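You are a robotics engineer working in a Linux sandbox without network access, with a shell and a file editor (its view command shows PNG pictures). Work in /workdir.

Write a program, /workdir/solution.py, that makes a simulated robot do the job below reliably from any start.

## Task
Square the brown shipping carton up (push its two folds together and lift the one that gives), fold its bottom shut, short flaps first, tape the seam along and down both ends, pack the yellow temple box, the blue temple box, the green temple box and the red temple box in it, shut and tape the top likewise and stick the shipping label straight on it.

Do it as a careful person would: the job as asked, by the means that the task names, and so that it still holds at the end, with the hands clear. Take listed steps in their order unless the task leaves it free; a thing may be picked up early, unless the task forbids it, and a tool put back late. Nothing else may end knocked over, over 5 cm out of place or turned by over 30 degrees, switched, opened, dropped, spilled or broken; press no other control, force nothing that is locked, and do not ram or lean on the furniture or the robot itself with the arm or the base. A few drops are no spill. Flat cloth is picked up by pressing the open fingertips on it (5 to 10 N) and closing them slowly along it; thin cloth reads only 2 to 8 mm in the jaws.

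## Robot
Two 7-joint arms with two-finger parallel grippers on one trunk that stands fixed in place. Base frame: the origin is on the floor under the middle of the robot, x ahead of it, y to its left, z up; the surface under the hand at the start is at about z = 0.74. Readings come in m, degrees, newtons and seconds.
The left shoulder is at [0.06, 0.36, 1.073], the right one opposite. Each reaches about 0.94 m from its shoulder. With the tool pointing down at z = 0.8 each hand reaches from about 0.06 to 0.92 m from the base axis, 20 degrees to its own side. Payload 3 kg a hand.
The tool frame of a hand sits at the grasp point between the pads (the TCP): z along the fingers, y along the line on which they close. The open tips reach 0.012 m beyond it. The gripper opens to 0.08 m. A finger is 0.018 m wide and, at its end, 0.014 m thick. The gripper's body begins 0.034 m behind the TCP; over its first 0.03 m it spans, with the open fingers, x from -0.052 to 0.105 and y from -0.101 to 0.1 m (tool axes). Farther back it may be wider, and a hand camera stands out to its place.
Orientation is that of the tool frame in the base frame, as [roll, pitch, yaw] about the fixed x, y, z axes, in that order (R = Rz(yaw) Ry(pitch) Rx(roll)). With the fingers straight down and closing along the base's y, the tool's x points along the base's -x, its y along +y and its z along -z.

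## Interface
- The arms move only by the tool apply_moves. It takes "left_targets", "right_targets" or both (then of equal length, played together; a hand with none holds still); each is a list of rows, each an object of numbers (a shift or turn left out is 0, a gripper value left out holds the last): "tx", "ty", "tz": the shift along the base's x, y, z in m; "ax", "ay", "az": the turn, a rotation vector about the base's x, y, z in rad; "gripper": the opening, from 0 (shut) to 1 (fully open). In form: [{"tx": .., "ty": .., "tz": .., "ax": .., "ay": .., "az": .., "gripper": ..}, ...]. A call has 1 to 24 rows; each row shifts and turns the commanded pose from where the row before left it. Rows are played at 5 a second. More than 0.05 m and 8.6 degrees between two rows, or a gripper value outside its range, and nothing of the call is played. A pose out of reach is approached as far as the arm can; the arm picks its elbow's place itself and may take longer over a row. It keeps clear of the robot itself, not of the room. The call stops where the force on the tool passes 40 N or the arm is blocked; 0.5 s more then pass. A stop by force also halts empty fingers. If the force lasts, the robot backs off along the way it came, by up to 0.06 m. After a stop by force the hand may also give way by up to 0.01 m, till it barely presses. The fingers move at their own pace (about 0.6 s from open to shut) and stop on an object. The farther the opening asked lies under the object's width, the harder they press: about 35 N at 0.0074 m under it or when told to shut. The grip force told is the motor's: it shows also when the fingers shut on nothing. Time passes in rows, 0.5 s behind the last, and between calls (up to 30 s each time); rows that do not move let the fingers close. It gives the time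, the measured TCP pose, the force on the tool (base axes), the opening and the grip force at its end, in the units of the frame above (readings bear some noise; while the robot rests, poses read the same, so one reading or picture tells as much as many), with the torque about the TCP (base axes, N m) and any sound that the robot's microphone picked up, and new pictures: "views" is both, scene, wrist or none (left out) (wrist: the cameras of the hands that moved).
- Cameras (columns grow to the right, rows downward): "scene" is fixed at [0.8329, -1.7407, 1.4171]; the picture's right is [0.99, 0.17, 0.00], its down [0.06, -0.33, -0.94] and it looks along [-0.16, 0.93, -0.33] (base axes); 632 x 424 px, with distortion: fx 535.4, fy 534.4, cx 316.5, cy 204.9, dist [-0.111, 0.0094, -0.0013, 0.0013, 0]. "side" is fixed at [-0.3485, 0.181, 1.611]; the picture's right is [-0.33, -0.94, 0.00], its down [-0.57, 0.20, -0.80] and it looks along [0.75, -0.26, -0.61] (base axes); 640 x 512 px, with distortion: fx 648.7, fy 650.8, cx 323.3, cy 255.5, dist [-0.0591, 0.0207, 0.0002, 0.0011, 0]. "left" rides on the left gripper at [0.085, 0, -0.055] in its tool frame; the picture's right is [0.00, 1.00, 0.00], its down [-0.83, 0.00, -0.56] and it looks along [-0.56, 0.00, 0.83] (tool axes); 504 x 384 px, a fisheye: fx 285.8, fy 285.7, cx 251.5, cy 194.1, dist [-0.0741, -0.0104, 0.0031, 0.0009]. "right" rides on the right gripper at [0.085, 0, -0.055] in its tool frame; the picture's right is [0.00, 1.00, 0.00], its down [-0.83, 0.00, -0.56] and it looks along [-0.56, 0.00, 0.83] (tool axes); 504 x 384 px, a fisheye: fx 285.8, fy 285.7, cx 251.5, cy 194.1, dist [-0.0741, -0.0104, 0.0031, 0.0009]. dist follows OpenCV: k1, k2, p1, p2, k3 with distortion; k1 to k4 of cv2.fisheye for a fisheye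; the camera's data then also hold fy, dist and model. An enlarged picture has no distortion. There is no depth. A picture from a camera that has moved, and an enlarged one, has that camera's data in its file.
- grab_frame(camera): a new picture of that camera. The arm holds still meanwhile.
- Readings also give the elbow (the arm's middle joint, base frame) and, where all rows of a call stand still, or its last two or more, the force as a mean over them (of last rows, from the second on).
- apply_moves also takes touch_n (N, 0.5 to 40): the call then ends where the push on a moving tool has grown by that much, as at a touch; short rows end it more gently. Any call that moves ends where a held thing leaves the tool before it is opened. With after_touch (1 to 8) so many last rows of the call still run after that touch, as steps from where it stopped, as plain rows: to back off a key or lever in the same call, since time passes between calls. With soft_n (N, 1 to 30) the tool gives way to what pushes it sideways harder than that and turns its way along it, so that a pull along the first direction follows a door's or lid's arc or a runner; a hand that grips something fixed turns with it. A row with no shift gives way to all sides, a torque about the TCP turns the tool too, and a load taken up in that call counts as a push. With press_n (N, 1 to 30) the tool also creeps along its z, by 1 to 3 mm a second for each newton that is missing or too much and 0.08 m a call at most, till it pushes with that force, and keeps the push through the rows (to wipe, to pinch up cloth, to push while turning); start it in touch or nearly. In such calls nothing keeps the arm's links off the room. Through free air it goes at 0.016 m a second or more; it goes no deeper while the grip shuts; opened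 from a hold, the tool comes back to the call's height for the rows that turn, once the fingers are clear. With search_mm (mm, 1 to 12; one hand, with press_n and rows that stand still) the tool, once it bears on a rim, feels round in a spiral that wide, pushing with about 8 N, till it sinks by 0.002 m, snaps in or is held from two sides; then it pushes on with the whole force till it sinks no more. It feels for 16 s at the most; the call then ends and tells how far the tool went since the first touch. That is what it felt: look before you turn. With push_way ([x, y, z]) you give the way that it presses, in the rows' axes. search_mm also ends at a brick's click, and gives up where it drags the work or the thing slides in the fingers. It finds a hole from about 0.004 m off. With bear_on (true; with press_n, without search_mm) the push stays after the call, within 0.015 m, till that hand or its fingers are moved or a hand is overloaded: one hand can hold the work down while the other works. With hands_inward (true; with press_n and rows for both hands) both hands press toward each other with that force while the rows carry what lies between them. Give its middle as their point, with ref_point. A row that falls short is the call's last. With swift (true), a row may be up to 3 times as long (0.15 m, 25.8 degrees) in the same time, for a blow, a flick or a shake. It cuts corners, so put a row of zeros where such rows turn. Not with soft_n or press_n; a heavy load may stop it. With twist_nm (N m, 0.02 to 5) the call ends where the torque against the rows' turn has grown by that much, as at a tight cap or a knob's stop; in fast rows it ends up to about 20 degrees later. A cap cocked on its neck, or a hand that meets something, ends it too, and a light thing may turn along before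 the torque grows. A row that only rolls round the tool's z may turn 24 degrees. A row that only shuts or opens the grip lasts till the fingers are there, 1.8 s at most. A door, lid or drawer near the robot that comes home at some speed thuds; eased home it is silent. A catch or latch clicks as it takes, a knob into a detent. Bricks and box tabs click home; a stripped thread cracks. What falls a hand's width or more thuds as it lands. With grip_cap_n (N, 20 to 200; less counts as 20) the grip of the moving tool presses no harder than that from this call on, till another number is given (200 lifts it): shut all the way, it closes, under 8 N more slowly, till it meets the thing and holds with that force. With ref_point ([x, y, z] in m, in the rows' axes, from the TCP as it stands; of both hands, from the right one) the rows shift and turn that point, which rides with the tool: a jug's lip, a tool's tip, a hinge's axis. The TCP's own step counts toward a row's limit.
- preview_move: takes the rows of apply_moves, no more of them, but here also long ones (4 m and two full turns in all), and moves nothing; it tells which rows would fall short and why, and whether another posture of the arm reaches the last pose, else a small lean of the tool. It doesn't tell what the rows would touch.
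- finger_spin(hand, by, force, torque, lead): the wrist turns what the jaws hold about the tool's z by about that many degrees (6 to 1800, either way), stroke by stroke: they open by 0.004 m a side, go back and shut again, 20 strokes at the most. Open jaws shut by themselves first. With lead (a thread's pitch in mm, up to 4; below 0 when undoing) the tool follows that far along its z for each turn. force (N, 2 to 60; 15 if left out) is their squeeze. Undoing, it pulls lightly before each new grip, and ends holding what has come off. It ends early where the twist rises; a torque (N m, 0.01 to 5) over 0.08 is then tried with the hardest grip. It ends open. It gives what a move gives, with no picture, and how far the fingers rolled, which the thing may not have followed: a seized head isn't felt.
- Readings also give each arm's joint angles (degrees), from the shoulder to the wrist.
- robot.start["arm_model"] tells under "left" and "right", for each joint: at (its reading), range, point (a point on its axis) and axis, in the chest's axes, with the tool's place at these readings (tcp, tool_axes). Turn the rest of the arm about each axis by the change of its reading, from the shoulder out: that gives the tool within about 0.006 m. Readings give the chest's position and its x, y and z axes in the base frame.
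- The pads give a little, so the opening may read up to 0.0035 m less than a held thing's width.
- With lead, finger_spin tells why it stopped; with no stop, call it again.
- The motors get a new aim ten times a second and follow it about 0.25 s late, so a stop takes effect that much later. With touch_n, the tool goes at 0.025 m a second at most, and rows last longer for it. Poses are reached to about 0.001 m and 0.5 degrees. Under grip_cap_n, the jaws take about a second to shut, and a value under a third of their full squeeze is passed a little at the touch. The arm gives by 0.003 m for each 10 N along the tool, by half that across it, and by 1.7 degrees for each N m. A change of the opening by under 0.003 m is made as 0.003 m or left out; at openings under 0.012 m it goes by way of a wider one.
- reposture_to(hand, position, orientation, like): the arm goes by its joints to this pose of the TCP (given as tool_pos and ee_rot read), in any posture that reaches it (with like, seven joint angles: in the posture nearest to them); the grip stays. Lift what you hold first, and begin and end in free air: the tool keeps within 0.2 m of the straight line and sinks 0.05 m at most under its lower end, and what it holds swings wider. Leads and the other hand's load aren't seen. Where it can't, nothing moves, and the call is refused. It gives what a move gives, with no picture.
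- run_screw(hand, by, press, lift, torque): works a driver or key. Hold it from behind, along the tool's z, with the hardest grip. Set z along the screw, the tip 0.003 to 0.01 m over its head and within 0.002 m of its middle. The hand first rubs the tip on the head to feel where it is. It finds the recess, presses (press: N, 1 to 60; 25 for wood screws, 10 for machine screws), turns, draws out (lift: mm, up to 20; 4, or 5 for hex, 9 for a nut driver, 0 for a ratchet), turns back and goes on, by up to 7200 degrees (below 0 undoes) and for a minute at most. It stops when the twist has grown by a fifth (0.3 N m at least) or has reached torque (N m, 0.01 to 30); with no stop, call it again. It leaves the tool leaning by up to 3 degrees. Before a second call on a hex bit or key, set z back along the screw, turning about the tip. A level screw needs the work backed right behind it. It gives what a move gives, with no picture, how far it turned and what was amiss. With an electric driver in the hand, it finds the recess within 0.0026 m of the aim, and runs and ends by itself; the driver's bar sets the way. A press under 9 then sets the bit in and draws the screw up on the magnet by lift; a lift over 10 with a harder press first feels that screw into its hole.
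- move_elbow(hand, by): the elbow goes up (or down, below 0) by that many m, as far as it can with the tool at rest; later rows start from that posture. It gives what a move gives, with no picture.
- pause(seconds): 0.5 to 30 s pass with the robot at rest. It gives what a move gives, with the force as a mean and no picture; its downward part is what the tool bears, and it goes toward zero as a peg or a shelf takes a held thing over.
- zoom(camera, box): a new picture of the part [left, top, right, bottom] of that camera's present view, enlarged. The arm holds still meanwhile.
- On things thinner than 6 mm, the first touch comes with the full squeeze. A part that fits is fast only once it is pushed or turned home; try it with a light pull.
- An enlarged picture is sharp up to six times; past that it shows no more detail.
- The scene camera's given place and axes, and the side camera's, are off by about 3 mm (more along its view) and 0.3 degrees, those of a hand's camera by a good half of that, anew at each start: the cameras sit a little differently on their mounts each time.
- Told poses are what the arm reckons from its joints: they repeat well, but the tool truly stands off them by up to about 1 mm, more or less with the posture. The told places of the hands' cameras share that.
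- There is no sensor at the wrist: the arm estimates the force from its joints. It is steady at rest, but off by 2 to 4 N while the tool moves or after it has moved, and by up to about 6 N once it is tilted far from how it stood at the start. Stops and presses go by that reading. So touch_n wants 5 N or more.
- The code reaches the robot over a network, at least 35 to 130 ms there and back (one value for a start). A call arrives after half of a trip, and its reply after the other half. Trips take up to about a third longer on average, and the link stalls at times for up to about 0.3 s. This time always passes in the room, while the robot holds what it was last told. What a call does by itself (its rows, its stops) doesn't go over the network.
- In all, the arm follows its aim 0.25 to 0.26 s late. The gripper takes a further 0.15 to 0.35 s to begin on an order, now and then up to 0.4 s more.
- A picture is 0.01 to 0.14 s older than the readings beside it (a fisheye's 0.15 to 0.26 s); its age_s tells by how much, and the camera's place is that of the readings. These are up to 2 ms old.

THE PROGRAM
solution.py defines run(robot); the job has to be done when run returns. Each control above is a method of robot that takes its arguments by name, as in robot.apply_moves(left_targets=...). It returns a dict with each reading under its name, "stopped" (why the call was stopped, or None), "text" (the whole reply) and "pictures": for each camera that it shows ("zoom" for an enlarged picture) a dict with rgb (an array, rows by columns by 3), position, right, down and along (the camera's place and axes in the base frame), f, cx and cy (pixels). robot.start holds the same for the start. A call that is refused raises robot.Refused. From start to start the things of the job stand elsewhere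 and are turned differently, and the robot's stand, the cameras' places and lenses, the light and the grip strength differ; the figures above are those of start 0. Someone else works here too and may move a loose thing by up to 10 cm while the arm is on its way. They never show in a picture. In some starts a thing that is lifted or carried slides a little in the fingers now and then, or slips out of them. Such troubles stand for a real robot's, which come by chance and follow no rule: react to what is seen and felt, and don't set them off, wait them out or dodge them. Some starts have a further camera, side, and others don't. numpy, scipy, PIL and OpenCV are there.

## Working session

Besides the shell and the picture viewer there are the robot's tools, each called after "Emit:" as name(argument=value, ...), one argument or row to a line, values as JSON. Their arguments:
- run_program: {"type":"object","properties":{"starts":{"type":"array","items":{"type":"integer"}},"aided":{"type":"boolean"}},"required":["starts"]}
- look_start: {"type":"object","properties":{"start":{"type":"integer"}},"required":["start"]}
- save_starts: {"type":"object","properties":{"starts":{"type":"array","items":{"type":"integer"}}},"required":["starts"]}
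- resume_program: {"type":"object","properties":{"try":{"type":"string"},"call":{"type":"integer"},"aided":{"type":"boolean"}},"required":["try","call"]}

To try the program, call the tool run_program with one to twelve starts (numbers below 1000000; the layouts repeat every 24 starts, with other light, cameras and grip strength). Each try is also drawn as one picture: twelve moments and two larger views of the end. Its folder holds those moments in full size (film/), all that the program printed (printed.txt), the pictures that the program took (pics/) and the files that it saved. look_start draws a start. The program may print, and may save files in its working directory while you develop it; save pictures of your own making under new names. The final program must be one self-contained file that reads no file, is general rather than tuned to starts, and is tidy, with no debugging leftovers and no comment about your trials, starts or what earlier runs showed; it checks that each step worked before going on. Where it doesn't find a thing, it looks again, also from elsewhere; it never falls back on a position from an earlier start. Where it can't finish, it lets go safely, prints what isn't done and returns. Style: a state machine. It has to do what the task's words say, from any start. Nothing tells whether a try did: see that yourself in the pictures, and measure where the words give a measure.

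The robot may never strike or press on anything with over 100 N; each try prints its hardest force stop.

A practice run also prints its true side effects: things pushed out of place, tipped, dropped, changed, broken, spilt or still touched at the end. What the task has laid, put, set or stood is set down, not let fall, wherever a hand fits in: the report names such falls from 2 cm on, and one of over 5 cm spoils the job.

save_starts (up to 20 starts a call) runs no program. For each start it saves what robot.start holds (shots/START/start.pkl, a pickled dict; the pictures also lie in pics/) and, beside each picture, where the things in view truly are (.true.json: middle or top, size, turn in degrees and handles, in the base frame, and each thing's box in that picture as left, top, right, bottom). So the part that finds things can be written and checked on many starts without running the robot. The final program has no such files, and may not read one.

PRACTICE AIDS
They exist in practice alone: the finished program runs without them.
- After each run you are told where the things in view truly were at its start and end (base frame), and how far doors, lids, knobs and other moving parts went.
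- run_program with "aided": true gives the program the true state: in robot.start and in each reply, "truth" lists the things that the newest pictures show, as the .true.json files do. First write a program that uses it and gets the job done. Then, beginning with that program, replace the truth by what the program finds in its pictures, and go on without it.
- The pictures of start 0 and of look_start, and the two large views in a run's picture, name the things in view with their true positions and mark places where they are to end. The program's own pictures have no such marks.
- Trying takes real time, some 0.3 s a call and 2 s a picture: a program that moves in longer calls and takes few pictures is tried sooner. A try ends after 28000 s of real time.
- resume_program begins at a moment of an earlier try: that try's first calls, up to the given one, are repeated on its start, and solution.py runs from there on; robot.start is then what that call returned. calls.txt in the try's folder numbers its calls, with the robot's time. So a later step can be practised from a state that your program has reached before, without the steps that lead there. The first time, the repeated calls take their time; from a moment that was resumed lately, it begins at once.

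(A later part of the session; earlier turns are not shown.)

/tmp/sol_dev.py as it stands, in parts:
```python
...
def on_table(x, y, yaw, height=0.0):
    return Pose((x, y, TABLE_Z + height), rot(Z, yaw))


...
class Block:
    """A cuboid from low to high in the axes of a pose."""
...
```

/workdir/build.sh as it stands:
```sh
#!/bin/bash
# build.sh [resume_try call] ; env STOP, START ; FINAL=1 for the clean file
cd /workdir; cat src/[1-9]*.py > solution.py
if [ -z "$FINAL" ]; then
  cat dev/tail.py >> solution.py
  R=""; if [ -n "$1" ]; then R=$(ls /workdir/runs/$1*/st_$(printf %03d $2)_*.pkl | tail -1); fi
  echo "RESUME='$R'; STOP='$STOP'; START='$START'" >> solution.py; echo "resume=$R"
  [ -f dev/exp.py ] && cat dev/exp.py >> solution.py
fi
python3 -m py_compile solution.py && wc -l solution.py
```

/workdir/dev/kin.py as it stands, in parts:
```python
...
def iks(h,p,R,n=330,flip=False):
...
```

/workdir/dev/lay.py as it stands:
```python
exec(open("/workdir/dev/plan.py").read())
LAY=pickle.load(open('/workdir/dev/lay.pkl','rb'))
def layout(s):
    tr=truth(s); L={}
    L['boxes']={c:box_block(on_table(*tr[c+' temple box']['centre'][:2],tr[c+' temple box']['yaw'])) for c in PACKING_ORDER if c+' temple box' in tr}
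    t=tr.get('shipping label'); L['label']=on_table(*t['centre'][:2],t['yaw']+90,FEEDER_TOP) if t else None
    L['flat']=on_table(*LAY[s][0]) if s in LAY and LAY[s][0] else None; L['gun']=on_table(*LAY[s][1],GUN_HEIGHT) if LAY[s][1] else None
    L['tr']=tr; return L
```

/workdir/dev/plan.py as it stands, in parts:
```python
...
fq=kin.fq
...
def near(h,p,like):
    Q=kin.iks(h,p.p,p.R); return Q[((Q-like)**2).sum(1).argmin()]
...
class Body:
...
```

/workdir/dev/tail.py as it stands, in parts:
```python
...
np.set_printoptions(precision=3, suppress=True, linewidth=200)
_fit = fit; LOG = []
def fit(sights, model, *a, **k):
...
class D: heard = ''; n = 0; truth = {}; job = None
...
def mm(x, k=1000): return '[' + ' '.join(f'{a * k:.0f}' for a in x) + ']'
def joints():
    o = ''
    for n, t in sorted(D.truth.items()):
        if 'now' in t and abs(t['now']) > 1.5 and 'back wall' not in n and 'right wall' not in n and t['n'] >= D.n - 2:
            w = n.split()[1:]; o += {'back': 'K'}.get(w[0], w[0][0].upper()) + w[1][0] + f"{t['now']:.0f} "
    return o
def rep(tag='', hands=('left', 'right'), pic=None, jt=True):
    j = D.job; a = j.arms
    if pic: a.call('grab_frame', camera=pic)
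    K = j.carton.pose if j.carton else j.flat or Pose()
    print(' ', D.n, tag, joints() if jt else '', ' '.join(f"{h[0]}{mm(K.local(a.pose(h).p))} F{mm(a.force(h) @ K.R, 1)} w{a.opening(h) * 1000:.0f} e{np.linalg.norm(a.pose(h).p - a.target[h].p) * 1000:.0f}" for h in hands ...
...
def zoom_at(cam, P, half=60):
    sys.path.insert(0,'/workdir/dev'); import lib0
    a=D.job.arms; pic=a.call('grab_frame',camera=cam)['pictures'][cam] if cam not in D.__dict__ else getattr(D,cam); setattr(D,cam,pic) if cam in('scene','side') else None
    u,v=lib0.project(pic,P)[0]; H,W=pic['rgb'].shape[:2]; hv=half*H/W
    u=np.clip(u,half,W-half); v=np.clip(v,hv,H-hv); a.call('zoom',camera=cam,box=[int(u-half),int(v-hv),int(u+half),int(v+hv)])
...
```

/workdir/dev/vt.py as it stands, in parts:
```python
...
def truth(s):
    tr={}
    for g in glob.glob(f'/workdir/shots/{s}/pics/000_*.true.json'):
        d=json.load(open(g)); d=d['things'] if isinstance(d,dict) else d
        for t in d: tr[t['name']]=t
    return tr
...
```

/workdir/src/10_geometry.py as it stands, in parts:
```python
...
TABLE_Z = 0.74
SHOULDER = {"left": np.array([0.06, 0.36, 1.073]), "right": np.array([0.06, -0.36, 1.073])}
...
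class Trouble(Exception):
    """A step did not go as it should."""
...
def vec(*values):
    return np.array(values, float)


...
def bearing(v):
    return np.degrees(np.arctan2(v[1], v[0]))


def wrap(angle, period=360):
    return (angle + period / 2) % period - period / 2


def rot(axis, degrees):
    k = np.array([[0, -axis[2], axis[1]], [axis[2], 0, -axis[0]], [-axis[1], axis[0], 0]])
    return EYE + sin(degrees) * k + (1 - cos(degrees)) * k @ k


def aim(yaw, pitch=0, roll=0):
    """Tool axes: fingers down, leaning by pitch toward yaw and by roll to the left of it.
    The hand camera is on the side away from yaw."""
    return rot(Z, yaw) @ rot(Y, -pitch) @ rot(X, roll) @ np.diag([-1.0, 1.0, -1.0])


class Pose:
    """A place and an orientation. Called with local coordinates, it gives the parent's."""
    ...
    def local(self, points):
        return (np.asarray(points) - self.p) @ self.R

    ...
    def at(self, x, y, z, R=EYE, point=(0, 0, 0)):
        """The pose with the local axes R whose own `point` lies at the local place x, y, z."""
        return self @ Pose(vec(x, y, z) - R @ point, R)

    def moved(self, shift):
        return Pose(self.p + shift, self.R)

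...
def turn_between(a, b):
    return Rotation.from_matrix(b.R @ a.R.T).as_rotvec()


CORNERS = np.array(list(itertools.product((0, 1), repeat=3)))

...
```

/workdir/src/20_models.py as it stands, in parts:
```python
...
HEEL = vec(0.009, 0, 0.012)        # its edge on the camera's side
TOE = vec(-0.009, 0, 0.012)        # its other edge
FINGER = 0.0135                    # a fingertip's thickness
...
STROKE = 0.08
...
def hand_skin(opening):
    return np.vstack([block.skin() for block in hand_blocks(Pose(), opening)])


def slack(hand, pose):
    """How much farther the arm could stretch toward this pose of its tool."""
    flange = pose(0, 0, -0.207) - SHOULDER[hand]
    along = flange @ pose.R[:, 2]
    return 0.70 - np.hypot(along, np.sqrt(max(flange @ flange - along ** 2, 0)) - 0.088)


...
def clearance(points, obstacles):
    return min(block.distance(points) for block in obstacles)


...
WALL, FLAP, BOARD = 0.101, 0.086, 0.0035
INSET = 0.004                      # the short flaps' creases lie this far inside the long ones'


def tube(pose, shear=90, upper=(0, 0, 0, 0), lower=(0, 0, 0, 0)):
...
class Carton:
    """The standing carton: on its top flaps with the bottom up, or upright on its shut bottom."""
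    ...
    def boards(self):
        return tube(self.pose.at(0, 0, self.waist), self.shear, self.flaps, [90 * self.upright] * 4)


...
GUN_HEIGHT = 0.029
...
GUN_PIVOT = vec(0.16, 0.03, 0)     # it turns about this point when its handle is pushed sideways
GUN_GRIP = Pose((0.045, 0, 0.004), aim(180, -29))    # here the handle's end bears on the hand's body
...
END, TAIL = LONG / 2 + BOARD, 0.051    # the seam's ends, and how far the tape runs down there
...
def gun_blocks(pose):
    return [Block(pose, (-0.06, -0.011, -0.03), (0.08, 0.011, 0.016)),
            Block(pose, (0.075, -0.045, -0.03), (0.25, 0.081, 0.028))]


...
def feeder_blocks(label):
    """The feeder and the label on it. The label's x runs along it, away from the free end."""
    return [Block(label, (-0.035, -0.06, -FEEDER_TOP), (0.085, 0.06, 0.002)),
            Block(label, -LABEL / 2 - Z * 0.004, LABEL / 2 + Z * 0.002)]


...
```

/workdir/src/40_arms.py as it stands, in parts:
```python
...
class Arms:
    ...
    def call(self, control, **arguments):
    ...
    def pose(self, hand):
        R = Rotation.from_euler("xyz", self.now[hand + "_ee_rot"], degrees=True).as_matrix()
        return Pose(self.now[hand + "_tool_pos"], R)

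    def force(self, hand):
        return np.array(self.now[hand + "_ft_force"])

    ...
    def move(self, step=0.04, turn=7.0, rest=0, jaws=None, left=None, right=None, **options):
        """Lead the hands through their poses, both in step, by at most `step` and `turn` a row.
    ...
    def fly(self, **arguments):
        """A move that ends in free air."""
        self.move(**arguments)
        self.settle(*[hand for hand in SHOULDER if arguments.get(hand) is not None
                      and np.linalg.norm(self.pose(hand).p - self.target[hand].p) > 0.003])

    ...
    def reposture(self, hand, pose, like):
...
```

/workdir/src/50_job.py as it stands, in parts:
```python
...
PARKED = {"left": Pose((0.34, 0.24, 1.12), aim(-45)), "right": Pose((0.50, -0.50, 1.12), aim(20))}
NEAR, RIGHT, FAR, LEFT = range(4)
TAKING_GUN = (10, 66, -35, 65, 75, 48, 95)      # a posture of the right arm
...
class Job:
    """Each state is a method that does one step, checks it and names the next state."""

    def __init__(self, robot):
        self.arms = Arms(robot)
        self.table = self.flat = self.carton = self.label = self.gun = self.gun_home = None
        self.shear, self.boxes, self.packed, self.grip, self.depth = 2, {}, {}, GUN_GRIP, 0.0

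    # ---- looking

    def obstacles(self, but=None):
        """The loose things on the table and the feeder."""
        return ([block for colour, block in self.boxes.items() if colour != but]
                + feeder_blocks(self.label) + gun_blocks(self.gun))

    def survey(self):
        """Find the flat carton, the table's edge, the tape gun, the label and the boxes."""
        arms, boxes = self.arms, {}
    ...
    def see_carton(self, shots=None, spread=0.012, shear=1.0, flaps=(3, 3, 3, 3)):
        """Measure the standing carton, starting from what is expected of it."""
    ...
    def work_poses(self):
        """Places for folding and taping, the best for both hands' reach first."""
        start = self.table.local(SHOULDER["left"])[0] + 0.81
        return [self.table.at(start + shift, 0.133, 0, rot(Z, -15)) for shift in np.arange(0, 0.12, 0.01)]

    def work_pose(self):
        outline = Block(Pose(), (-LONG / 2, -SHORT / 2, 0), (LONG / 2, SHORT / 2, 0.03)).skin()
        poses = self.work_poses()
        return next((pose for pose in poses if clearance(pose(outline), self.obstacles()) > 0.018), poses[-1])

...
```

```bash
cd /workdir; cat > src/70_pack.py <<'EOF'

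    # ---- turning over

    def clamping(self, axis, turn, tilt, gap):
        """Both hands at the carton's end walls, on an axis through them. The left one's open
        fingers turn the carton, which spins on a corner of the right one's fingertips."""
        edge = HEEL if tilt > 0 else TOE
        return (axis.at(0, 0, 0, rot(X, turn)).at(-END - gap, 0, edge[0], aim(180, tilt - 90), edge),
                axis.at(END + gap, 0, 0, rot(X, 35) @ aim(180, 48) @ rot(X, 6), TOE + Y * FINGER))

    def clamp(self, axis, turn, tilt):
        """Close in on the end walls from above. It gives the gap at which the hands hold firmly."""
        arms = self.arms
        left, right = self.clamping(axis, turn, tilt, 0.012)
        arms.move(left=left, right=right, step=0.025, rest=1)
        free = arms.force("right") - arms.force("left")
        for gap in np.arange(-0.001, -0.008, -0.001):
            left, right = self.clamping(axis, turn, tilt, gap)
            arms.move(left=left, right=right, step=0.004)
            if (arms.force("right") - arms.force("left") - free) @ axis.R[:, 0] > 17:
                return gap
        raise Trouble("the carton is not between the hands")

    def packing_pose(self):
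        """A place for the carton that leaves room for a hand at each box."""
        start = self.table.local(self.work_poses()[0].p)[0]
        poses = [self.table.at(start + shift, 0.135, 0, rot(Z, -20)) for shift in np.arange(0.08, 0.15, 0.01)]
        middles = [block.pose.p for block in self.boxes.values()]
        return next((pose for pose in poses if clearance(middles, Carton(pose, True).boards()) > 0.125), poses[-1])

    def turn_over(self):
        """Lift the carton between both hands, roll it over and set it on its taped bottom."""
        arms, carton, goal = self.arms, self.see_carton(flaps=(1, 0, 1, 0)), self.packing_pose()
        first, last = carton.pose.at(0, 0, carton.top - AXIS), goal.at(0, 0, AXIS)
        aloft = self.work_poses()[0].at(0.02, -0.005, 0.22, rot(Z, -25) @ rot(Y, 10))
        left, right = self.clamping(first.moved(Z * 0.12), 0, 45, 0.03)
        arms.fly(right=right, jaws={"right": 0})
        arms.fly(left=Pose(left.p + Z * 0.05 - first.R[:, 0] * 0.05, aim(first.yaw - 90, 10)), jaws={"left": STROKE})
        arms.reposture("left", left, (62, 25, -22, 105, 70, 25, 90))
        gap = self.clamp(first, 0, 45)
        path = [self.clamping(first.moved(Z * 0.05), 0, 45, gap)]
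        path += [self.clamping(aloft, turn, np.interp(turn, (0, 60, 120, 180), (45, 14, 6, -22)), gap)
                 for turn in range(0, 181, 10)]
        path += [self.clamping(last.moved(Z * z), 180, -44, gap) for z in (0.06, 0.01)]
        left, right = map(list, zip(*self.rigid(path)))
        arms.move(left=left, right=right, step=0.015, turn=5)
        self.unclamp(last, gap)
        self.carton = Carton(goal, True, 90)
        self.see_carton()
        return "pack"
EOF
cat >> dev/x.txt <<'EOF'
EOF
python3 - <<'EOF'
import re
p='/workdir/src/70_pack.py'; s=open(p).read()
old=s[s.index("        path = [self.clamping(first.moved"):s.index("        self.carton = Carton(goal, True")]
new='''        rolling = [(aloft, turn, np.interp(turn, (0, 60, 120, 180), (45, 14, 6, -22))) for turn in range(0, 181, 20)]
        self.carry(gap, (first, 0, 45), (first.moved(Z * 0.05), 0, 45), *rolling,
                   (last.moved(Z * 0.06), 180, -44), (last.moved(Z * 0.01), 180, -44))
        self.unclamp(last, gap)
'''
s=s.replace(old,new)
s=s.replace('''    def packing_pose(self):''','''    def carry(self, gap, *stations):
        """Lead the clamped carton through stations: its axis, its turn and the left hand's tilt."""
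        path = []
        for (a, *before), (b, *after) in zip(stations, stations[1:]):
            angles = np.subtract(after, before)
            count = int(max(np.linalg.norm(b.p - a.p) / 0.014, (np.degrees(np.linalg.norm(turn_between(a, b))) + np.hypot(*angles)) / 5)) + 1
            path += [self.clamping(between(a, b, i / count), *(before + angles * i / count), gap) for i in range(1, count + 1)]
        left, right = map(list, zip(*path))
        self.arms.move(left=left, right=right)

    def unclamp(self, axis, gap):
        """Set the upright carton down and draw the hands back."""
        path = [self.clamping(axis.moved(Z * z), 180, -44, g) for z, g in ((-0.001, gap), (-0.001, 0.004), (0.01, 0.02))]
        left, right = map(list, zip(*path))
        self.arms.move(left=left, right=right, step=0.004)
        left, right = self.clamping(axis.moved(Z * 0.17), 180, -44, 0.045)
        self.arms.fly(left=left, right=right)

    def packing_pose(self):''')
open(p,'w').write(s)
p='/workdir/src/10_geometry.py'; s=open(p).read()
s=s.replace('''CORNERS = np''','''def between(a, b, share):
    return Pose(a.p + share * (b.p - a.p), Rotation.from_rotvec(share * turn_between(a, b)).as_matrix() @ a.R)


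CORNERS = np''')
open(p,'w').write(s)
p='/workdir/src/20_models.py'; s=open(p).read()
s=s.replace('''long ones'
''','''long ones'
AXIS = 0.075                       # the carton is turned over about an axis this far from its bottom
''')
open(p,'w').write(s)
EOF
cat > dev/f3.py <<'EOF'
exec(open("/workdir/dev/lay.py").read())
so,sk=hand_skin(0.08),hand_skin(0)
for s in range(24):
    L=layout(s); j=object.__new__(Job); edge=[0.15,0.10,0.05][int(np.argmin(np.abs(T0.local(L['flat'].p)[1]-vec(0.315,0.265,0.215))))]
    j.table=T0.at(0.6,edge,0); j.boxes=L['boxes']; j.label=L['label']; j.gun=g=L['gun']
    if g is None: print(s,'nogun'); continue
    ct=lambda gun,m: slack("right", gun @ GUN_GRIP) > m and wrap(gun.yaw - bearing(gun.p - SHOULDER["right"])) < 48 - 400 * m
    a=0 if ct(g,0.003) else next((a for a in range(-6,-46,-2) if ct(g.at(*GUN_PIVOT,rot(Z,a),GUN_PIVOT),0.012)),-45); j.gun=g.at(*GUN_PIVOT,rot(Z,a),GUN_PIVOT)
    K=j.work_pose(); E=j.packing_pose(); o=f"{s} e{edge} swing{a} K{T0.local(K.p)[0]:.2f} E{T0.local(E.p)[0]:.2f}"
    for ax,t,ti in((K.at(0,0,0.114),0,45),(E.at(0,0,AXIS),180,-44),(K.at(0,0,AXIS),180,-44)):
        l,r=j.clamping(ax,t,ti,0.015); ob=j.obstacles() if ti>0 or ax.p[0]==E.p[0] else feeder_blocks(j.label)+gun_blocks(j.gun)
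        o+=f" | l{clearance(l(so),ob)*1000:.0f} r{clearance(r(sk),ob)*1000:.0f} z{(r(sk)[:,2].min()-TABLE_Z)*1000:.0f} sl{slack('right',r)*1000:.0f}"
    print(o)
EOF
python3 dev/f3.py
```

```text
0 e0.1 swing-38 K0.60 E0.68 | l84 r57 z58 sl137 | l5 r-11 z19 sl81 | l83 r40 z19 sl130
1 e0.15 swing-28 K0.62 E0.70 | l52 r57 z58 sl98 | l3 r7 z19 sl44 | l12 r37 z19 sl91
2 e0.15 swing-28 K0.60 E0.68 | l80 r54 z58 sl115 | l12 r-7 z19 sl62 | l65 r36 z19 sl108
3 e0.15 swing-38 K0.60 E0.68 | l81 r61 z58 sl115 | l12 r-9 z19 sl62 | l65 r45 z19 sl108
4 e0.15 swing-26 K0.60 E0.68 | l53 r56 z58 sl115 | l7 r-4 z19 sl62 | l17 r47 z19 sl108
5 e0.1 swing-28 K0.60 E0.68 | l76 r59 z58 sl137 | l5 r13 z19 sl81 | l122 r36 z19 sl130
6 e0.1 swing-45 K0.67 E0.74 | l76 r144 z58 sl74 | l5 r132 z19 sl26 | l130 r140 z19 sl67
7 e0.15 swing-45 K0.60 E0.68 | l81 r71 z58 sl115 | l12 r14 z19 sl62 | l65 r64 z19 sl108
8 e0.15 swing-38 K0.62 E0.71 | l54 r68 z58 sl98 | l5 r-10 z19 sl35 | l20 r55 z19 sl91
9 e0.15 swing-24 K0.60 E0.68 | l80 r51 z58 sl115 | l6 r-5 z19 sl62 | l51 r41 z19 sl108
10 e0.15 swing-30 K0.60 E0.68 | l81 r51 z58 sl115 | l12 r-8 z19 sl62 | l65 r31 z19 sl108
11 e0.1 swing-26 K0.60 E0.69 | l76 r62 z58 sl137 | l24 r11 z19 sl72 | l117 r38 z19 sl130
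12 e0.15 swing-30 K0.60 E0.68 | l80 r49 z58 sl115 | l5 r-7 z19 sl62 | l69 r27 z19 sl108
13 nogun
14 nogun
15 nogun
16 e0.15 swing-45 K0.60 E0.68 | l81 r86 z58 sl115 | l12 r66 z19 sl62 | l65 r81 z19 sl108
17 e0.15 swing-30 K0.60 E0.68 | l81 r55 z58 sl115 | l12 r-9 z19 sl62 | l65 r37 z19 sl108
18 e0.15 swing-45 K0.60 E0.68 | l83 r70 z58 sl115 | l16 r-4 z19 sl62 | l65 r56 z19 sl108
19 e0.15 swing-45 K0.60 E0.68 | l81 r91 z58 sl115 | l12 r71 z19 sl62 | l65 r85 z19 sl108
20 e0.05 swing-34 K0.60 E0.68 | l76 r79 z58 sl156 | l5 r14 z19 sl97 | l110 r57 z19 sl149
21 e0.15 swing-28 K0.60 E0.68 | l78 r54 z58 sl115 | l5 r-8 z19 sl62 | l65 r35 z19 sl108
22 e0.1 swing-34 K0.60 E0.68 | l81 r58 z58 sl137 | l9 r12 z19 sl81 | l130 r35 z19 sl130
23 nogun
```

```bash
cd /workdir; cat > dev/f3.py <<'EOF'
exec(open("/workdir/dev/lay.py").read())
so,sk=hand_skin(0.08),hand_skin(0)
def mkjob(s):
    L=layout(s); j=object.__new__(Job); edge=[0.15,0.10,0.05][int(np.argmin(np.abs(T0.local(L['flat'].p)[1]-vec(0.315,0.265,0.215))))]
    j.table=T0.at(0.6,edge,0); j.boxes=L['boxes']; j.label=L['label']; g=L['gun']; j.flat=L['flat']; j.edge=edge
    if g is None:
        t=L['tr'].get('red tape gun')
        if t is None: return None
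        g=on_table(*t['handles'][0][:2],t['yaw'],GUN_HEIGHT)
    ct=lambda gun,m: slack("right", gun @ GUN_GRIP) > m and wrap(gun.yaw - bearing(gun.p - SHOULDER["right"])) < 48 - 400 * m
    a=0 if ct(g,0.003) else next((a for a in range(-6,-46,-2) if ct(g.at(*GUN_PIVOT,rot(Z,a),GUN_PIVOT),0.012)),-45); j.gun=g.at(*GUN_PIVOT,rot(Z,a),GUN_PIVOT); j.gun_home=g; j.swing=a
    return j
if __name__=='__main__':
  for s in range(24):
    j=mkjob(s)
    if j is None: print(s,'nogun'); continue
    h=j.table.local(j.gun(-0.06,0,0)); o=f"{s} e{j.edge} hend {h[0]+.6:.2f},{h[1]:.2f} y{j.gun.yaw+45:.0f}"
    for yaw,v in((-20,0.135),(-30,0.14),(-40,0.145),(-50,0.145)):
        mid=[b.pose.p for b in j.boxes.values()]
        E=next(E for E in [j.table.at(d,v,0,rot(Z,yaw)) for d in np.arange(0.02,0.2,0.01)] if clearance(mid,Carton(E,True).boards())>0.122)
        l,r=j.clamping(E.at(0,0,AXIS),180,-44,0.015); ob=j.obstacles()
        o+=f" | u{T0.local(E.p)[0]*100:.0f} b{clearance(l(so),list(j.boxes.values()))*1000:.0f} f{clearance(l(so),feeder_blocks(j.label))*1000:.0f} r{clearance(r(sk),ob)*1000:.0f} s{slack('right',r)*1000:.0f}"
    print(o)
EOF
python3 dev/f3.py
```

```text
0 e0.1 hend 0.93,0.04 y74 | u62 b7 f86 r20 s134 | u62 b5 f59 r40 s181 | u64 b13 f49 r57 s211 | u65 b58 f61 r97 s251
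1 e0.15 hend 0.97,-0.05 y71 | u69 b5 f5 r10 s51 | u68 b20 f-22 r39 s108 | u69 b55 f-15 r41 s148 | u69 b59 f4 r64 s197
2 e0.15 hend 0.92,0.04 y71 | u66 b5 f91 r-7 s78 | u67 b19 f56 r3 s117 | u67 b40 f48 r40 s165 | u65 b61 f42 r96 s231
3 e0.15 hend 0.93,0.04 y78 | u66 b5 f91 r-4 s78 | u66 b12 f50 r9 s125 | u66 b32 f40 r39 s174 | u64 b53 f32 r100 s240
4 e0.15 hend 0.93,-0.00 y74 | u67 b5 f38 r-3 s69 | u67 b12 f8 r1 s117 | u67 b60 f-3 r17 s165 | u67 b70 f33 r53 s214
5 e0.1 hend 0.92,0.10 y71 | u66 b5 f123 r9 s97 | u68 b22 f113 r47 s126 | u69 b51 f98 r85 s166 | u69 b67 f97 r119 s216
6 e0.1 hend 1.25,0.21 y155 | u74 b5 f146 r131 s24 | u76 b27 f132 r151 s52 | u76 b32 f120 r179 s101 | u76 b44 f120 r214 s152
7 e0.15 hend 0.98,0.03 y91 | u66 b5 f91 r29 s78 | u66 b12 f50 r46 s125 | u66 b32 f40 r77 s174 | u64 b53 f32 r135 s240
8 e0.15 hend 0.94,0.01 y63 | u70 b5 f42 r-4 s42 | u69 b5 f9 r1 s99 | u71 b53 f18 r3 s130 | u71 b70 f52 r46 s180
9 e0.15 hend 0.93,-0.01 y75 | u67 b5 f56 r-4 s69 | u65 b9 f28 r14 s134 | u66 b61 f50 r23 s174 | u66 b60 f75 r57 s223
10 e0.15 hend 0.92,0.05 y69 | u66 b5 f91 r-8 s78 | u66 b12 f50 r6 s125 | u66 b32 f40 r47 s174 | u64 b53 f32 r104 s240
11 e0.1 hend 0.93,0.09 y73 | u68 b23 f147 r8 s79 | u69 b51 f127 r42 s117 | u69 b25 f115 r81 s166 | u68 b8 f112 r121 s225
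12 e0.15 hend 0.92,0.05 y69 | u66 b5 f93 r-7 s78 | u66 b5 f54 r7 s125 | u66 b32 f48 r48 s174 | u66 b61 f61 r94 s223
13 nogun
14 nogun
15 nogun
16 e0.15 hend 1.15,0.15 y154 | u66 b5 f91 r74 s78 | u66 b12 f50 r116 s125 | u66 b32 f40 r140 s174 | u64 b53 f32 r179 s240
17 e0.15 hend 0.92,0.04 y71 | u66 b5 f91 r-5 s78 | u66 b12 f50 r3 s125 | u66 b32 f40 r43 s174 | u64 b53 f32 r102 s240
18 e0.15 hend 0.94,0.04 y79 | u66 b5 f91 r1 s78 | u66 b10 f50 r17 s125 | u65 b16 f32 r58 s182 | u63 b25 f22 r118 s248
19 e0.15 hend 1.16,0.15 y154 | u66 b5 f91 r79 s78 | u66 b12 f50 r119 s125 | u66 b32 f40 r143 s174 | u64 b53 f32 r183 s240
20 e0.05 hend 0.95,0.10 y66 | u68 b5 f119 r13 s95 | u69 b5 f106 r51 s132 | u70 b20 f85 r90 s171 | u69 b38 f79 r130 s230
21 e0.15 hend 0.92,0.05 y72 | u66 b5 f91 r-7 s78 | u66 b5 f50 r5 s125 | u66 b21 f40 r46 s174 | u67 b59 f62 r88 s214
22 e0.1 hend 0.92,0.10 y71 | u65 b6 f131 r11 s106 | u67 b26 f123 r47 s135 | u67 b33 f98 r89 s184 | u66 b50 f92 r130 s243
23 nogun
```

```bash
cd /workdir; python3 - <<'EOF'
p='/workdir/src/70_pack.py'; s=open(p).read()
old=s[s.index("    def packing_pose(self):"):s.index("    def turn_over")]
new='''    def packing_pose(self):
        """A place for the carton with room for both hands beside it, and for one at each box."""
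        start, others = self.table.local(self.work_poses()[0].p)[0], self.obstacles()
        middles, skins = [block.pose.p for block in self.boxes.values()], (hand_skin(STROKE), hand_skin(0))

        def room(pose):
            hands = self.clamping(pose.at(0, 0, AXIS), 180, -44, 0.015)
            return min(0.015, clearance(middles, Carton(pose, True).boards()) - 0.11,
                       *[clearance(hand(skin), others) for hand, skin in zip(hands, skins)])

        return max((self.table.at(start + shift, 0.14, 0, rot(Z, yaw))
                    for yaw in (-40, -46, -52, -33) for shift in np.arange(0.05, 0.18, 0.015)), key=room)

'''
s=s.replace(old,new)
open(p,'w').write(s)
EOF
cat > dev/f4.py <<'EOF'
exec(open("/workdir/dev/f3.py").read().split("if __name__")[0])
class FA:
    def __init__(s): s.P=[]
    def move(s,left=None,right=None,**k): s.P+=list(zip(left,right))
for s in (4,1,5,20,8):
    j=mkjob(s); j.arms=FA(); E=j.packing_pose(); K=j.work_pose()
    first,last=K.at(0,0,0.114),E.at(0,0,AXIS); aloft=j.work_poses()[0].at(0.02, -0.005, 0.22, rot(Z, -25) @ rot(Y, 10))
    rolling = [(aloft, turn, np.interp(turn, (0, 60, 120, 180), (45, 14, 6, -22))) for turn in range(0, 181, 20)]
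    j.carry(-0.003, (first, 0, 45), (first.moved(Z * 0.05), 0, 45), *rolling,(last.moved(Z * 0.06), 180, -44), (last, 180, -44))
    l,r=zip(*j.arms.P); print(s,len(l),T0.local(E.p)[:2],round(E.yaw+45))
    l0,r0=j.clamping(first.moved(Z*0.12),0,45,0.03); ql=near('left',l0,(62,25,-22,105,70,25,90)); print(fq(ql)); Ql=trk('left',[l0]+list(l),ql,6)
    Qr=trk('right',[r0]+list(r),near('right',r0,(0,20,0,110,0,60,0)),6)
    bl,br=Body('left',Ql[::3],0.08),Body('right',Qr[::3],0); print('   gap',round(bl.gap(br),3),'room',round(bl.room(j.edge),3),round(br.room(j.edge),3))
EOF
python3 dev/f4.py
```

```text
4 68 [0.6779 0.29  ] -46
[83 19 -39 120 95 19 83]
 track 0 135 [84 20 -40 120 95 19 83] [92 54 -73 100 97 66 80] [95 60 -73 113 145 74 5] [94 72 -76 114 160 92 -45] [91 89 -91 107 152 103 -83] [75 98 -86 76 143 88 -96]
 track 25 82 [-67 64 72 97 2 61 -143] [-76 68 72 114 3 42 -143] [-88 70 77 128 8 27 -140] [-88 70 77 128 8 27 -140] [-88 70 77 128 8 27 -140] [-76 74 64 118 2 17 -145]
   gap 0.166 room -0.014 0.233
1 70 [0.7229 0.29  ] -46
[53 18 -7 117 86 11 86]
 track 9 139 [52 18 -6 117 86 11 86] [37 26 2 103 53 28 87] [17 29 21 107 117 36 -32] [17 31 16 107 115 52 -85] [62 33 -35 102 99 58 -112] [56 78 -48 54 104 64 -99]
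 track 29 84 [-63 60 66 92 8 64 -147] [-73 64 69 111 11 44 -148] [-86 64 76 128 20 28 -148] [-86 64 76 128 20 28 -148] [-86 64 76 128 20 28 -148] [-70 70 60 109 15 24 -153]
   gap 0.154 room -0.021 0.233
5 69 [0.6929 0.24  ] -40
[72 17 -20 120 94 10 84]
 track 19 128 [73 17 -21 120 95 10 84] [72 30 -35 101 68 40 89] [78 32 -41 110 131 46 -7] [76 36 -44 112 137 67 -62] [85 47 -61 107 124 78 -95] [79 80 -66 79 124 68 -99]
 track 25 83 [-76 66 76 103 -2 62 -142] [-85 69 74 119 -1 45 -142] [-96 70 78 132 4 31 -139] [-96 70 78 132 4 31 -139] [-96 70 78 132 4 31 -139] [-80 74 63 113 -1 30 -147]
   gap 0.16 room 0.006 0.233
20 70 [0.7079 0.19  ] -40
[69 18 -11 118 95 4 86]
 track 16 129 [69 18 -12 118 95 4 86] [60 26 -14 103 57 30 97] [56 26 -11 108 132 35 -21] [55 28 -15 111 134 54 -73] [65 31 -28 106 111 56 -104] [73 68 -46 74 107 52 -100]
 track 23 84 [-84 67 78 108 -5 64 -142] [-93 70 75 122 -5 48 -142] [-105 71 79 135 1 35 -139] [-105 71 79 135 1 35 -139] [-105 71 79 135 1 35 -139] [-87 76 65 113 -7 35 -145]
   gap 0.148 room 0.009 0.233
8 70 [0.7079 0.29  ] -46
[53 18 -7 117 86 11 86]
 track 16 129 [52 18 -6 117 86 11 86] [38 26 0 101 49 33 94] [16 28 23 106 116 31 -23] [13 31 23 107 116 47 -76] [38 30 -8 102 97 56 -104] [57 73 -44 61 100 63 -102]
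 track 29 84 [-63 60 66 92 8 64 -147] [-73 64 69 111 11 44 -148] [-86 64 76 128 20 28 -148] [-86 64 76 128 20 28 -148] [-86 64 76 128 20 28 -148] [-72 70 61 112 15 22 -153]
   gap 0.16 room -0.014 0.233
```

```bash
cd /workdir; python3 - <<'EOF'
p='/workdir/src/70_pack.py'; s=open(p).read()
s=s.replace("(62, 25, -22, 105, 70, 25, 90)","(40, 20, 0, 115, 85, 12, 86)")
s=s.replace('''        arms.fly(right=right, jaws={"right": 0})
        arms.fly(left=Pose(left.p + Z * 0.05 - first.R[:, 0] * 0.05, aim(first.yaw - 90, 10)), jaws={"left": STROKE})
''','''        arms.fly(left=Pose(left.p + Z * 0.08 - first.R[:, 0] * 0.05, aim(first.yaw + 60, 10)),
                 right=Pose(right.p + Z * 0.08 + first.R[:, 0] * 0.05, aim(first.yaw + 130, 10)), jaws={"left": STROKE, "right": 0})
        arms.reposture("right", right, (-20, 25, 10, 110, 40, 35, -150))
''')
open(p,'w').write(s)
p='/workdir/src/50_job.py'; s=open(p).read()
s=s.replace('''        """The loose things on the table and the feeder."""
        return ([block for colour, block in self.boxes.items() if colour != but]
                + feeder_blocks(self.label) + gun_blocks(self.gun))''','''        """The loose things on the table, the feeder and the stand of the packing leaflet."""
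        stand = self.table.at(self.table.local(SHOULDER["left"])[0] + 0.66, 0.338, 0, rot(X, -16))
        return ([block for colour, block in self.boxes.items() if colour != but]
                + feeder_blocks(self.label) + gun_blocks(self.gun) + [Block(stand, (0, 0, 0), (0.55, 0.1, 0.37))])''')
open(p,'w').write(s)
EOF
sed -i 's/(62,25,-22,105,70,25,90)/(40,20,0,115,85,12,86)/; s/(0,20,0,110,0,60,0)/(-20,25,10,110,40,35,-150)/' dev/f4.py
cat >> dev/f4.py <<'EOF'
    print('   pre',fq(near('left',Pose(l0.p+Z*0.08-first.R[:,0]*0.05,aim(first.yaw+60,10)),(20,0,0,120,0,50,0))),fq(near('left',Pose(l0.p+Z*0.08-first.R[:,0]*0.05,aim(first.yaw-90,10)),(20,0,0,120,0,50,0))),fq(near('right',Pose(r0.p+Z*0.08+first.R[:,0]*0.05,aim(first.yaw+130,10)),(0,0,0,120,0,50,0))))
EOF
python3 dev/f4.py
```

```text
4 72 [0.7529 0.29  ] -33
[31 16 18 120 85 5 83]
 track 14 131 [30 16 19 120 85 5 83] [29 26 10 103 45 28 93] [1 34 41 105 113 25 -30] [2 35 35 106 111 43 -82] [43 30 -13 102 97 56 -106] [61 75 -45 59 104 50 -91]
 track 29 86 [-34 35 23 94 48 75 -169] [-37 31 25 111 63 64 -177] [-36 22 20 122 78 64 -180] [-36 22 20 122 78 64 -180] [-36 22 20 122 78 64 -180] [-29 56 13 80 59 64 -174]
   gap 0.107 room 0.029 0.233
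   pre [31 6 12 114 -10 53 48] [23 12 17 104 6 68 -113] [-14 23 9 89 7 65 -78]
1 71 [0.7379 0.29  ] -33
[40 18 8 117 82 7 87]
 track 19 130 [39 18 8 117 82 7 87] [38 26 0 101 49 33 94] [16 28 23 106 116 31 -23] [12 32 24 107 115 47 -78] [40 30 -10 102 97 56 -105] [64 72 -45 66 106 51 -95]
 track 29 85 [-32 38 21 89 48 77 -168] [-36 33 23 107 60 66 -176] [-36 22 20 122 78 64 -180] [-36 22 20 122 78 64 -180] [-36 22 20 122 78 64 -180] [-28 53 12 84 61 63 -176]
   gap 0.14 room 0.026 0.233
   pre [35 9 8 110 -10 54 48] [19 16 22 99 4 69 -111] [-16 26 11 85 5 67 -78]
5 69 [0.6929 0.24  ] -33
[26 18 30 120 86 -2 84]
 track 15 128 [25 18 30 120 85 -2 84] [39 26 4 103 46 28 98] [34 26 9 107 125 31 -21] [31 28 7 109 125 50 -76] [33 29 4 104 99 49 -105] [41 53 4 82 76 23 -103]
 track 28 83 [-37 31 21 100 49 78 -173] [-44 29 27 114 58 66 -179] [-55 22 35 126 71 63 -180] [-55 22 35 126 71 63 -180] [-55 22 35 126 71 63 -180] [-45 48 28 101 53 55 -180]
   gap 0.161 room 0.029 0.233
   pre [39 6 9 114 -10 54 53] [23 11 21 105 6 67 -108] [-15 17 6 98 9 64 -83]
20 70 [0.7229 0.19  ] -33
[55 17 4 118 93 0 85]
 track 15 129 [56 17 3 118 93 0 85] [55 26 -9 103 54 29 98] [41 26 6 107 131 31 -26] [39 28 3 110 131 49 -78] [42 28 -0 105 103 46 -107] [41 59 10 74 64 18 -92]
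 track 24 84 [-38 27 17 104 49 82 -177] [-47 26 24 118 57 70 -182] [-57 19 29 129 69 68 -182] [-57 19 29 129 69 68 -182] [-57 19 29 129 69 68 -182] [-47 48 24 98 50 60 -180]
   gap 0.132 room 0.032 0.233
   pre [36 7 17 113 -12 55 59] [26 12 24 105 6 66 -103] [-16 12 2 104 11 63 -88]
8 73 [0.7679 0.29  ] -33
[40 18 8 117 82 7 87]
 track 6 132 [39 18 8 117 82 7 87] [38 26 1 102 51 31 90] [17 28 22 107 116 33 -25] [13 32 22 107 115 48 -79] [43 30 -13 102 97 56 -106] [59 79 -47 51 104 51 -87]
 track 29 87 [-32 38 21 89 48 77 -168] [-36 32 23 109 62 65 -177] [-36 22 20 122 78 64 -180] [-36 22 20 122 78 64 -180] [-36 22 20 122 78 64 -180] [-27 58 9 75 60 67 -173]
   gap 0.11 room 0.032 0.233
   pre [35 9 8 110 -10 54 48] [19 16 22 99 4 69 -111] [-16 26 11 85 5 67 -78]
```

```bash
cd /workdir; python3 - <<'EOF'
p='/workdir/src/70_pack.py'; s=open(p).read()
s=s.replace('''return min(0.015, clearance(middles, Carton(pose, True).boards()) - 0.11,''','''return min(0.01, clearance(middles, Carton(pose, True).boards()) - 0.112, slack("left", hands[0]) - 0.015,''')
s=s.replace('''start + shift, 0.14, 0, rot(Z, yaw))
                    for yaw in (-40, -46, -52, -33) for shift in np.arange(0.05, 0.18, 0.015)), key=room)''','''start + shift, 0.13, 0, rot(Z, yaw))
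                    for shift in np.arange(0.06, 0.17, 0.015) for yaw in (-40, -45, -34, -50)), key=room)''')
s=s.replace("(40, 20, 0, 115, 85, 12, 86)","(45, 18, 0, 118, 88, 8, 85)").replace("(-20, 25, 10, 110, 40, 35, -150)","(-45, 40, 35, 98, 35, 72, -162)").replace("aim(first.yaw + 130, 10)","aim(first.yaw + 150, 10)")
open(p,'w').write(s)
EOF
cat > dev/f5.py <<'EOF'
exec(open("/workdir/dev/f3.py").read().split("if __name__")[0])
for s in range(24):
    j=mkjob(s)
    if j is None: continue
    E=j.packing_pose(); l,r=j.clamping(E.at(0,0,AXIS),180,-44,0.015); ob=j.obstacles()
    print(s,T0.local(E.p)[:2].round(2),round(E.yaw+45),f"l{clearance(l(so),ob)*1000:.0f} r{clearance(r(sk),ob)*1000:.0f} sl{slack('left',l)*1000:.0f}",end=' ; ')
EOF
python3 dev/f5.py; cat > dev/exp.py <<'EOF'
_carry = Job.carry
def carry(s, gap, *st):
    print('gap', gap); rep('clamped', jt=False)
    for part in (st[:3], st[2:7], st[6:12], st[11:]):
        _carry(s, gap, *part); a = s.arms; a.call('grab_frame', camera='scene')
        K = part[-1][0]; t = D.truth.get('carton')
        print(D.n, 'dF', mm((a.force('right') - a.force('left')) @ K.R, 1), 'lag', mm((a.pose('right').p - a.target['right'].p) @ K.R, 10000), mm((a.pose('left').p - a.target['left'].p) @ K.R, 10000), mm(a.joints('left'), 1), mm(K.local(t['centre'])) if t else '')
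Job.carry = carry
_see2 = Job.see_carton
def see2(s, *a, **k):
    r = _see2(s, *a, **k); K = s.carton.pose
    if not s.carton.upright: zoom_at('left', K(-END, 0, 0.16), 60)
    return r
Job.see_carton = see2
EOF
./build.sh 054 142
```

```text
0 [0.66 0.23] -34 l11 r30 sl130 ; 1 [0.72 0.28] -40 l2 r14 sl46 ; 2 [0.67 0.28] -34 l23 r26 sl108 ; 3 [0.67 0.28] -34 l23 r19 sl108 ; 4 [0.75 0.28] -34 l23 r9 sl36 ; 5 [0.69 0.23] -34 l23 r74 sl100 ; 6 [0.76 0.23] -34 l23 r170 sl28 ; 7 [0.67 0.28] -34 l23 r50 sl108 ; 8 [0.76 0.28] -34 l23 r13 sl22 ; 9 [0.66 0.28] -34 l20 r13 sl123 ; 10 [0.67 0.28] -34 l23 r29 sl108 ; 11 [0.7  0.23] -34 l23 r70 sl86 ; 12 [0.67 0.28] -34 l22 r30 sl108 ; 16 [0.67 0.28] -34 l23 r128 sl108 ; 17 [0.67 0.28] -34 l23 r25 sl108 ; 18 [0.67 0.28] -34 l23 r25 sl108 ; 19 [0.67 0.28] -34 l23 r132 sl108 ; 20 [0.7  0.18] -34 l11 r77 sl89 ; 21 [0.67 0.28] -34 l12 r28 sl108 ; 22 [0.67 0.23] -34 l23 r75 sl115 ; resume=/workdir/runs/054_start4/st_142_turn_over.pkl
1336 solution.py
```

Emit:
resume_program(
  try="054_start4",
  call=142,
  aided=true,
)

```text
start 4: the program crashed; ended at 311 s after 1 calls; force stops 0; side effects: none; picture: runs/055_start4/film.png
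truly, at the start (base frame, m): brown shipping carton middle [0.63, -0.195, 0.742], turned -51.0 degrees; yellow temple box middle [0.438, -0.14, 0.757], turned 46.0 degrees; brown shipping carton inside top [0.595, -0.223, 0.828], turned -51.0 degrees; blue temple box middle [0.366, -0.04, 0.757], turned 153.0 degrees; green temple box middle [0.527, -0.033, 0.757], turned 39.0 degrees; red temple box middle [0.476, 0.018, 0.757], turned -125.0 degrees; shipping label middle [0.616, 0.08, 0.815], turned -42.0 degrees; brown shipping carton front bottom flap middle [0.556, -0.254, 0.742], turned to 0.0 degrees (shut 90.0, open 0.0); brown shipping carton left bottom flap middle [0.538, -0.224, 0.749], turned to 0.0 degrees (shut 90.0, open 0.0); brown shipping carton back bottom flap middle [0.663, -0.386, 0.752], turned to 0.0 degrees (shut 90.0, open 0.0); brown shipping carton right bottom flap middle [0.688, -0.411, 0.745], turned to -0.0 degrees (shut 90.0, open 0.0); label feeder middle [0.633, 0.099, 0.777], turned -42.0 degrees; brown shipping carton left wall middle [0.608, -0.168, 0.749], turned to 2.0 degrees (shut 90.0, open 0.0); brown shipping carton back wall middle [0.736, -0.328, 0.752], turned to 178.0 degrees (shut 90.0, open 0.0); brown shipping carton right wall middle [0.758, -0.355, 0.745], turned to 2.0 degrees (shut 90.0, open 0.0); brown shipping carton left top flap middle [0.678, -0.111, 0.749], turned to 0.0 degrees (shut 90.0, open 0.0)
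truly, at the end (base frame, m): brown shipping carton middle [0.522, -0.307, 0.876], turned -57.0 degrees; yellow temple box middle [0.438, -0.14, 0.757], turned 46.0 degrees; brown shipping carton inside top [0.595, -0.26, 0.921], turned -57.0 degrees; blue temple box middle [0.366, -0.04, 0.757], turned 153.0 degrees; green temple box middle [0.527, -0.033, 0.757], turned 39.0 degrees; red temple box middle [0.476, 0.018, 0.757], turned -125.0 degrees; shipping label middle [0.616, 0.08, 0.815], turned -42.0 degrees; red tape gun middle [0.89, -0.469, 0.769], turned 31.0 degrees; brown shipping carton right wall middle [0.663, -0.365, 0.876], turned to 87.8 degrees (shut 90.0, open 0.0); brown shipping carton right bottom flap middle [0.641, -0.328, 0.923], turned to 90.0 degrees (shut 90.0, open 0.0); brown shipping carton right top flap middle [0.663, -0.365, 0.787], turned to 0.7 degrees (shut 90.0, open 0.0); black plug middle [0.981, -0.565, 0.746], turned -172.0 degrees; brown shipping carton back bottom flap middle [0.635, -0.242, 0.927], turned to 90.1 degrees (shut 90.0, open 0.0); red plug middle [1.001, -0.634, 0.746], turned -172.0 degrees; brown shipping carton back wall middle [0.671, -0.218, 0.876], turned to 92.2 degrees (shut 90.0, open 0.0); white plug middle [0.988, -0.671, 0.746], turned -169.0 degrees
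truly, parts that move: brown shipping carton front bottom flap turns from 90 (shut) to 0 (open) degrees: 0 at the start, 0 to 90.3 on the way, 90.2 at the end; brown shipping carton left bottom flap turns from 90 (shut) to 0 (open) degrees: 0 at the start, 0 to 90 on the way, 90 at the end; brown shipping carton back bottom flap turns from 90 (shut) to 0 (open) degrees: 0 at the start, 0 to 90.3 on the way, 90.1 at the end; brown shipping carton right bottom flap turns from 90 (shut) to 0 (open) degrees: -0 at the start, -0 to 90 on the way, 90 at the end; brown shipping carton left wall turns from 90 (shut) to 0 (open) degrees: 2 at the start, 2 to 87.8 on the way, 87.8 at the end; brown shipping carton back wall turns from 90 (shut) to 0 (open) degrees: 178 at the start, 92.2 to 178 on the way, 92.2 at the end; brown shipping carton right wall turns from 90 (shut) to 0 (open) degrees: 2 at the start, 2 to 87.8 on the way, 87.8 at the end; brown shipping carton left top flap turns from 90 (shut) to 0 (open) degrees: 0 at the start, -1.2 to 0 on the way, -1.1 at the end
142 turn_over t=309 real=0
Traceback (most recent call last):
  File "solution.py", line 1249, in see
    try: return _see(s, *a, **k)
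                ~~~~^^^^^^^^^^^^
  File "solution.py", line 720, in see_carton
    shots = shots or self.take_viewpoints(old.pose(0, 0, old.crease - 0.02))
                     ~~~~~~~~~~~~~~~~~~~~^^^^^^^^^^^^^^^^^^^^^^^^^^^^^^^^^^^
  File "solution.py", line 706, in take_viewpoints
    self.arms.fly(right=looking_at(middle, 0.42, aim(yaw + 80, 5)),
    ~~~~~~~~~~~~~^^^^^^^^^^^^^^^^^^^^^^^^^^^^^^^^^^^^^^^^^^^^^^^^^^
  File "solution.py", line 620, in fly
    self.move(**arguments)
    ~~~~~~~~~^^^^^^^^^^^^^
  File "solution.py", line 610, in move
    raise Trouble(reply["stopped"] or short[0])
<run_path>.Trouble: right hand out of reach, approached as far as the arm can: row 4 (row 4: joint 7 at its end (1 is at the shoulder); short by 0.01 m and 3.0 degrees)

During handling of the above exception, another exception occurred:

Traceback (most recent call last):
  File "solution.py", line 1288, in run
    try: state = getattr(job, state)()
                 ~~~~~~~~~~~~~~~~~~~^^
  File "solution.py", line 1195, in turn_over
    arms, carton, goal = self.arms, self.see_carton(flaps=(1, 0, 1, 0)), self.packing_pose()
                                    ~~~~~~~~~~~~~~~^^^^^^^^^^^^^^^^^^^^
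  File "solution.py", line 1333, in see2
    r = _see2(s, *a, **k); K = s.carton.pose
  File "solution.py", line 1251, in see
    c = s.carton; o = f"  {D.n} see d{mm(old.pose.local(c.pose.p)[:2])} y{c.pose.yaw:.1f} sh{c.shear:.0f} fl{mm(c.flaps, 1)} s{LOG[-1]:.2f}"
                                                                                                                               ~~~^^^^
IndexError: list index out of range
```

```bash
cd /workdir; cat > dev/q1.py <<'EOF'
exec(open("/workdir/dev/plan.py").read())
for h in PARKED:
    Q=kin.iks(h,PARKED[h].p,PARKED[h].R); Q=Q[np.abs(Q[:,0])<90]; print(h,fq(Q[np.abs(Q[:,2]).argmin()]))
EOF
python3 dev/q1.py; tail -3 runs/054_start4/log.txt
```

```text
left [24 -47 -0 152 -0 75 -22]
right [-17 -17 -0 130 -0 67 -38]
140 apply_moves t=306.1 r[857 -508 775] F[0 -2 2] w22.0 q[9 72 -37 65 80 48 95]  
141 apply_moves t=307.5 r[857 -508 774] F[1 -0 4] w50.0 q[9 72 -37 64 79 48 96]  
142 apply_moves t=308.8 r[857 -507 874] F[-0 0 1] w50.0 q[12 61 -40 71 73 52 100]  
```

```bash
cd /workdir; python3 - <<'EOF'
p='/workdir/src/50_job.py'; s=open(p).read()
s=s.replace('''NEAR, RIGHT''','''PARKED_POSTURE = {"left": (24, -47, 0, 152, 0, 75, -22), "right": (-17, -17, 0, 130, 0, 67, -38)}
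NEAR, RIGHT''')
s=s.replace('''    # ---- looking
''','''    def park(self, *hands):
        """Bring hands that are in free air to rest beside the work, with the elbows up."""
        for hand in hands:
            self.arms.reposture(hand, PARKED[hand], PARKED_POSTURE[hand])

    # ---- looking
''')
open(p,'w').write(s)
p='/workdir/src/70_pack.py'; s=open(p).read()
s=s.replace('''        arms, carton, goal = self.arms, self.see_carton(flaps''','''        self.park("right")
        arms, carton, goal = self.arms, self.see_carton(flaps''')
open(p,'w').write(s)
p='/workdir/dev/tail.py'; s=open(p).read()
s=s.replace("LOG = []","LOG = [0]")
open(p,'w').write(s)
EOF
./build.sh 054 142
```

```text
resume=/workdir/runs/054_start4/st_142_turn_over.pkl
1343 solution.py
```

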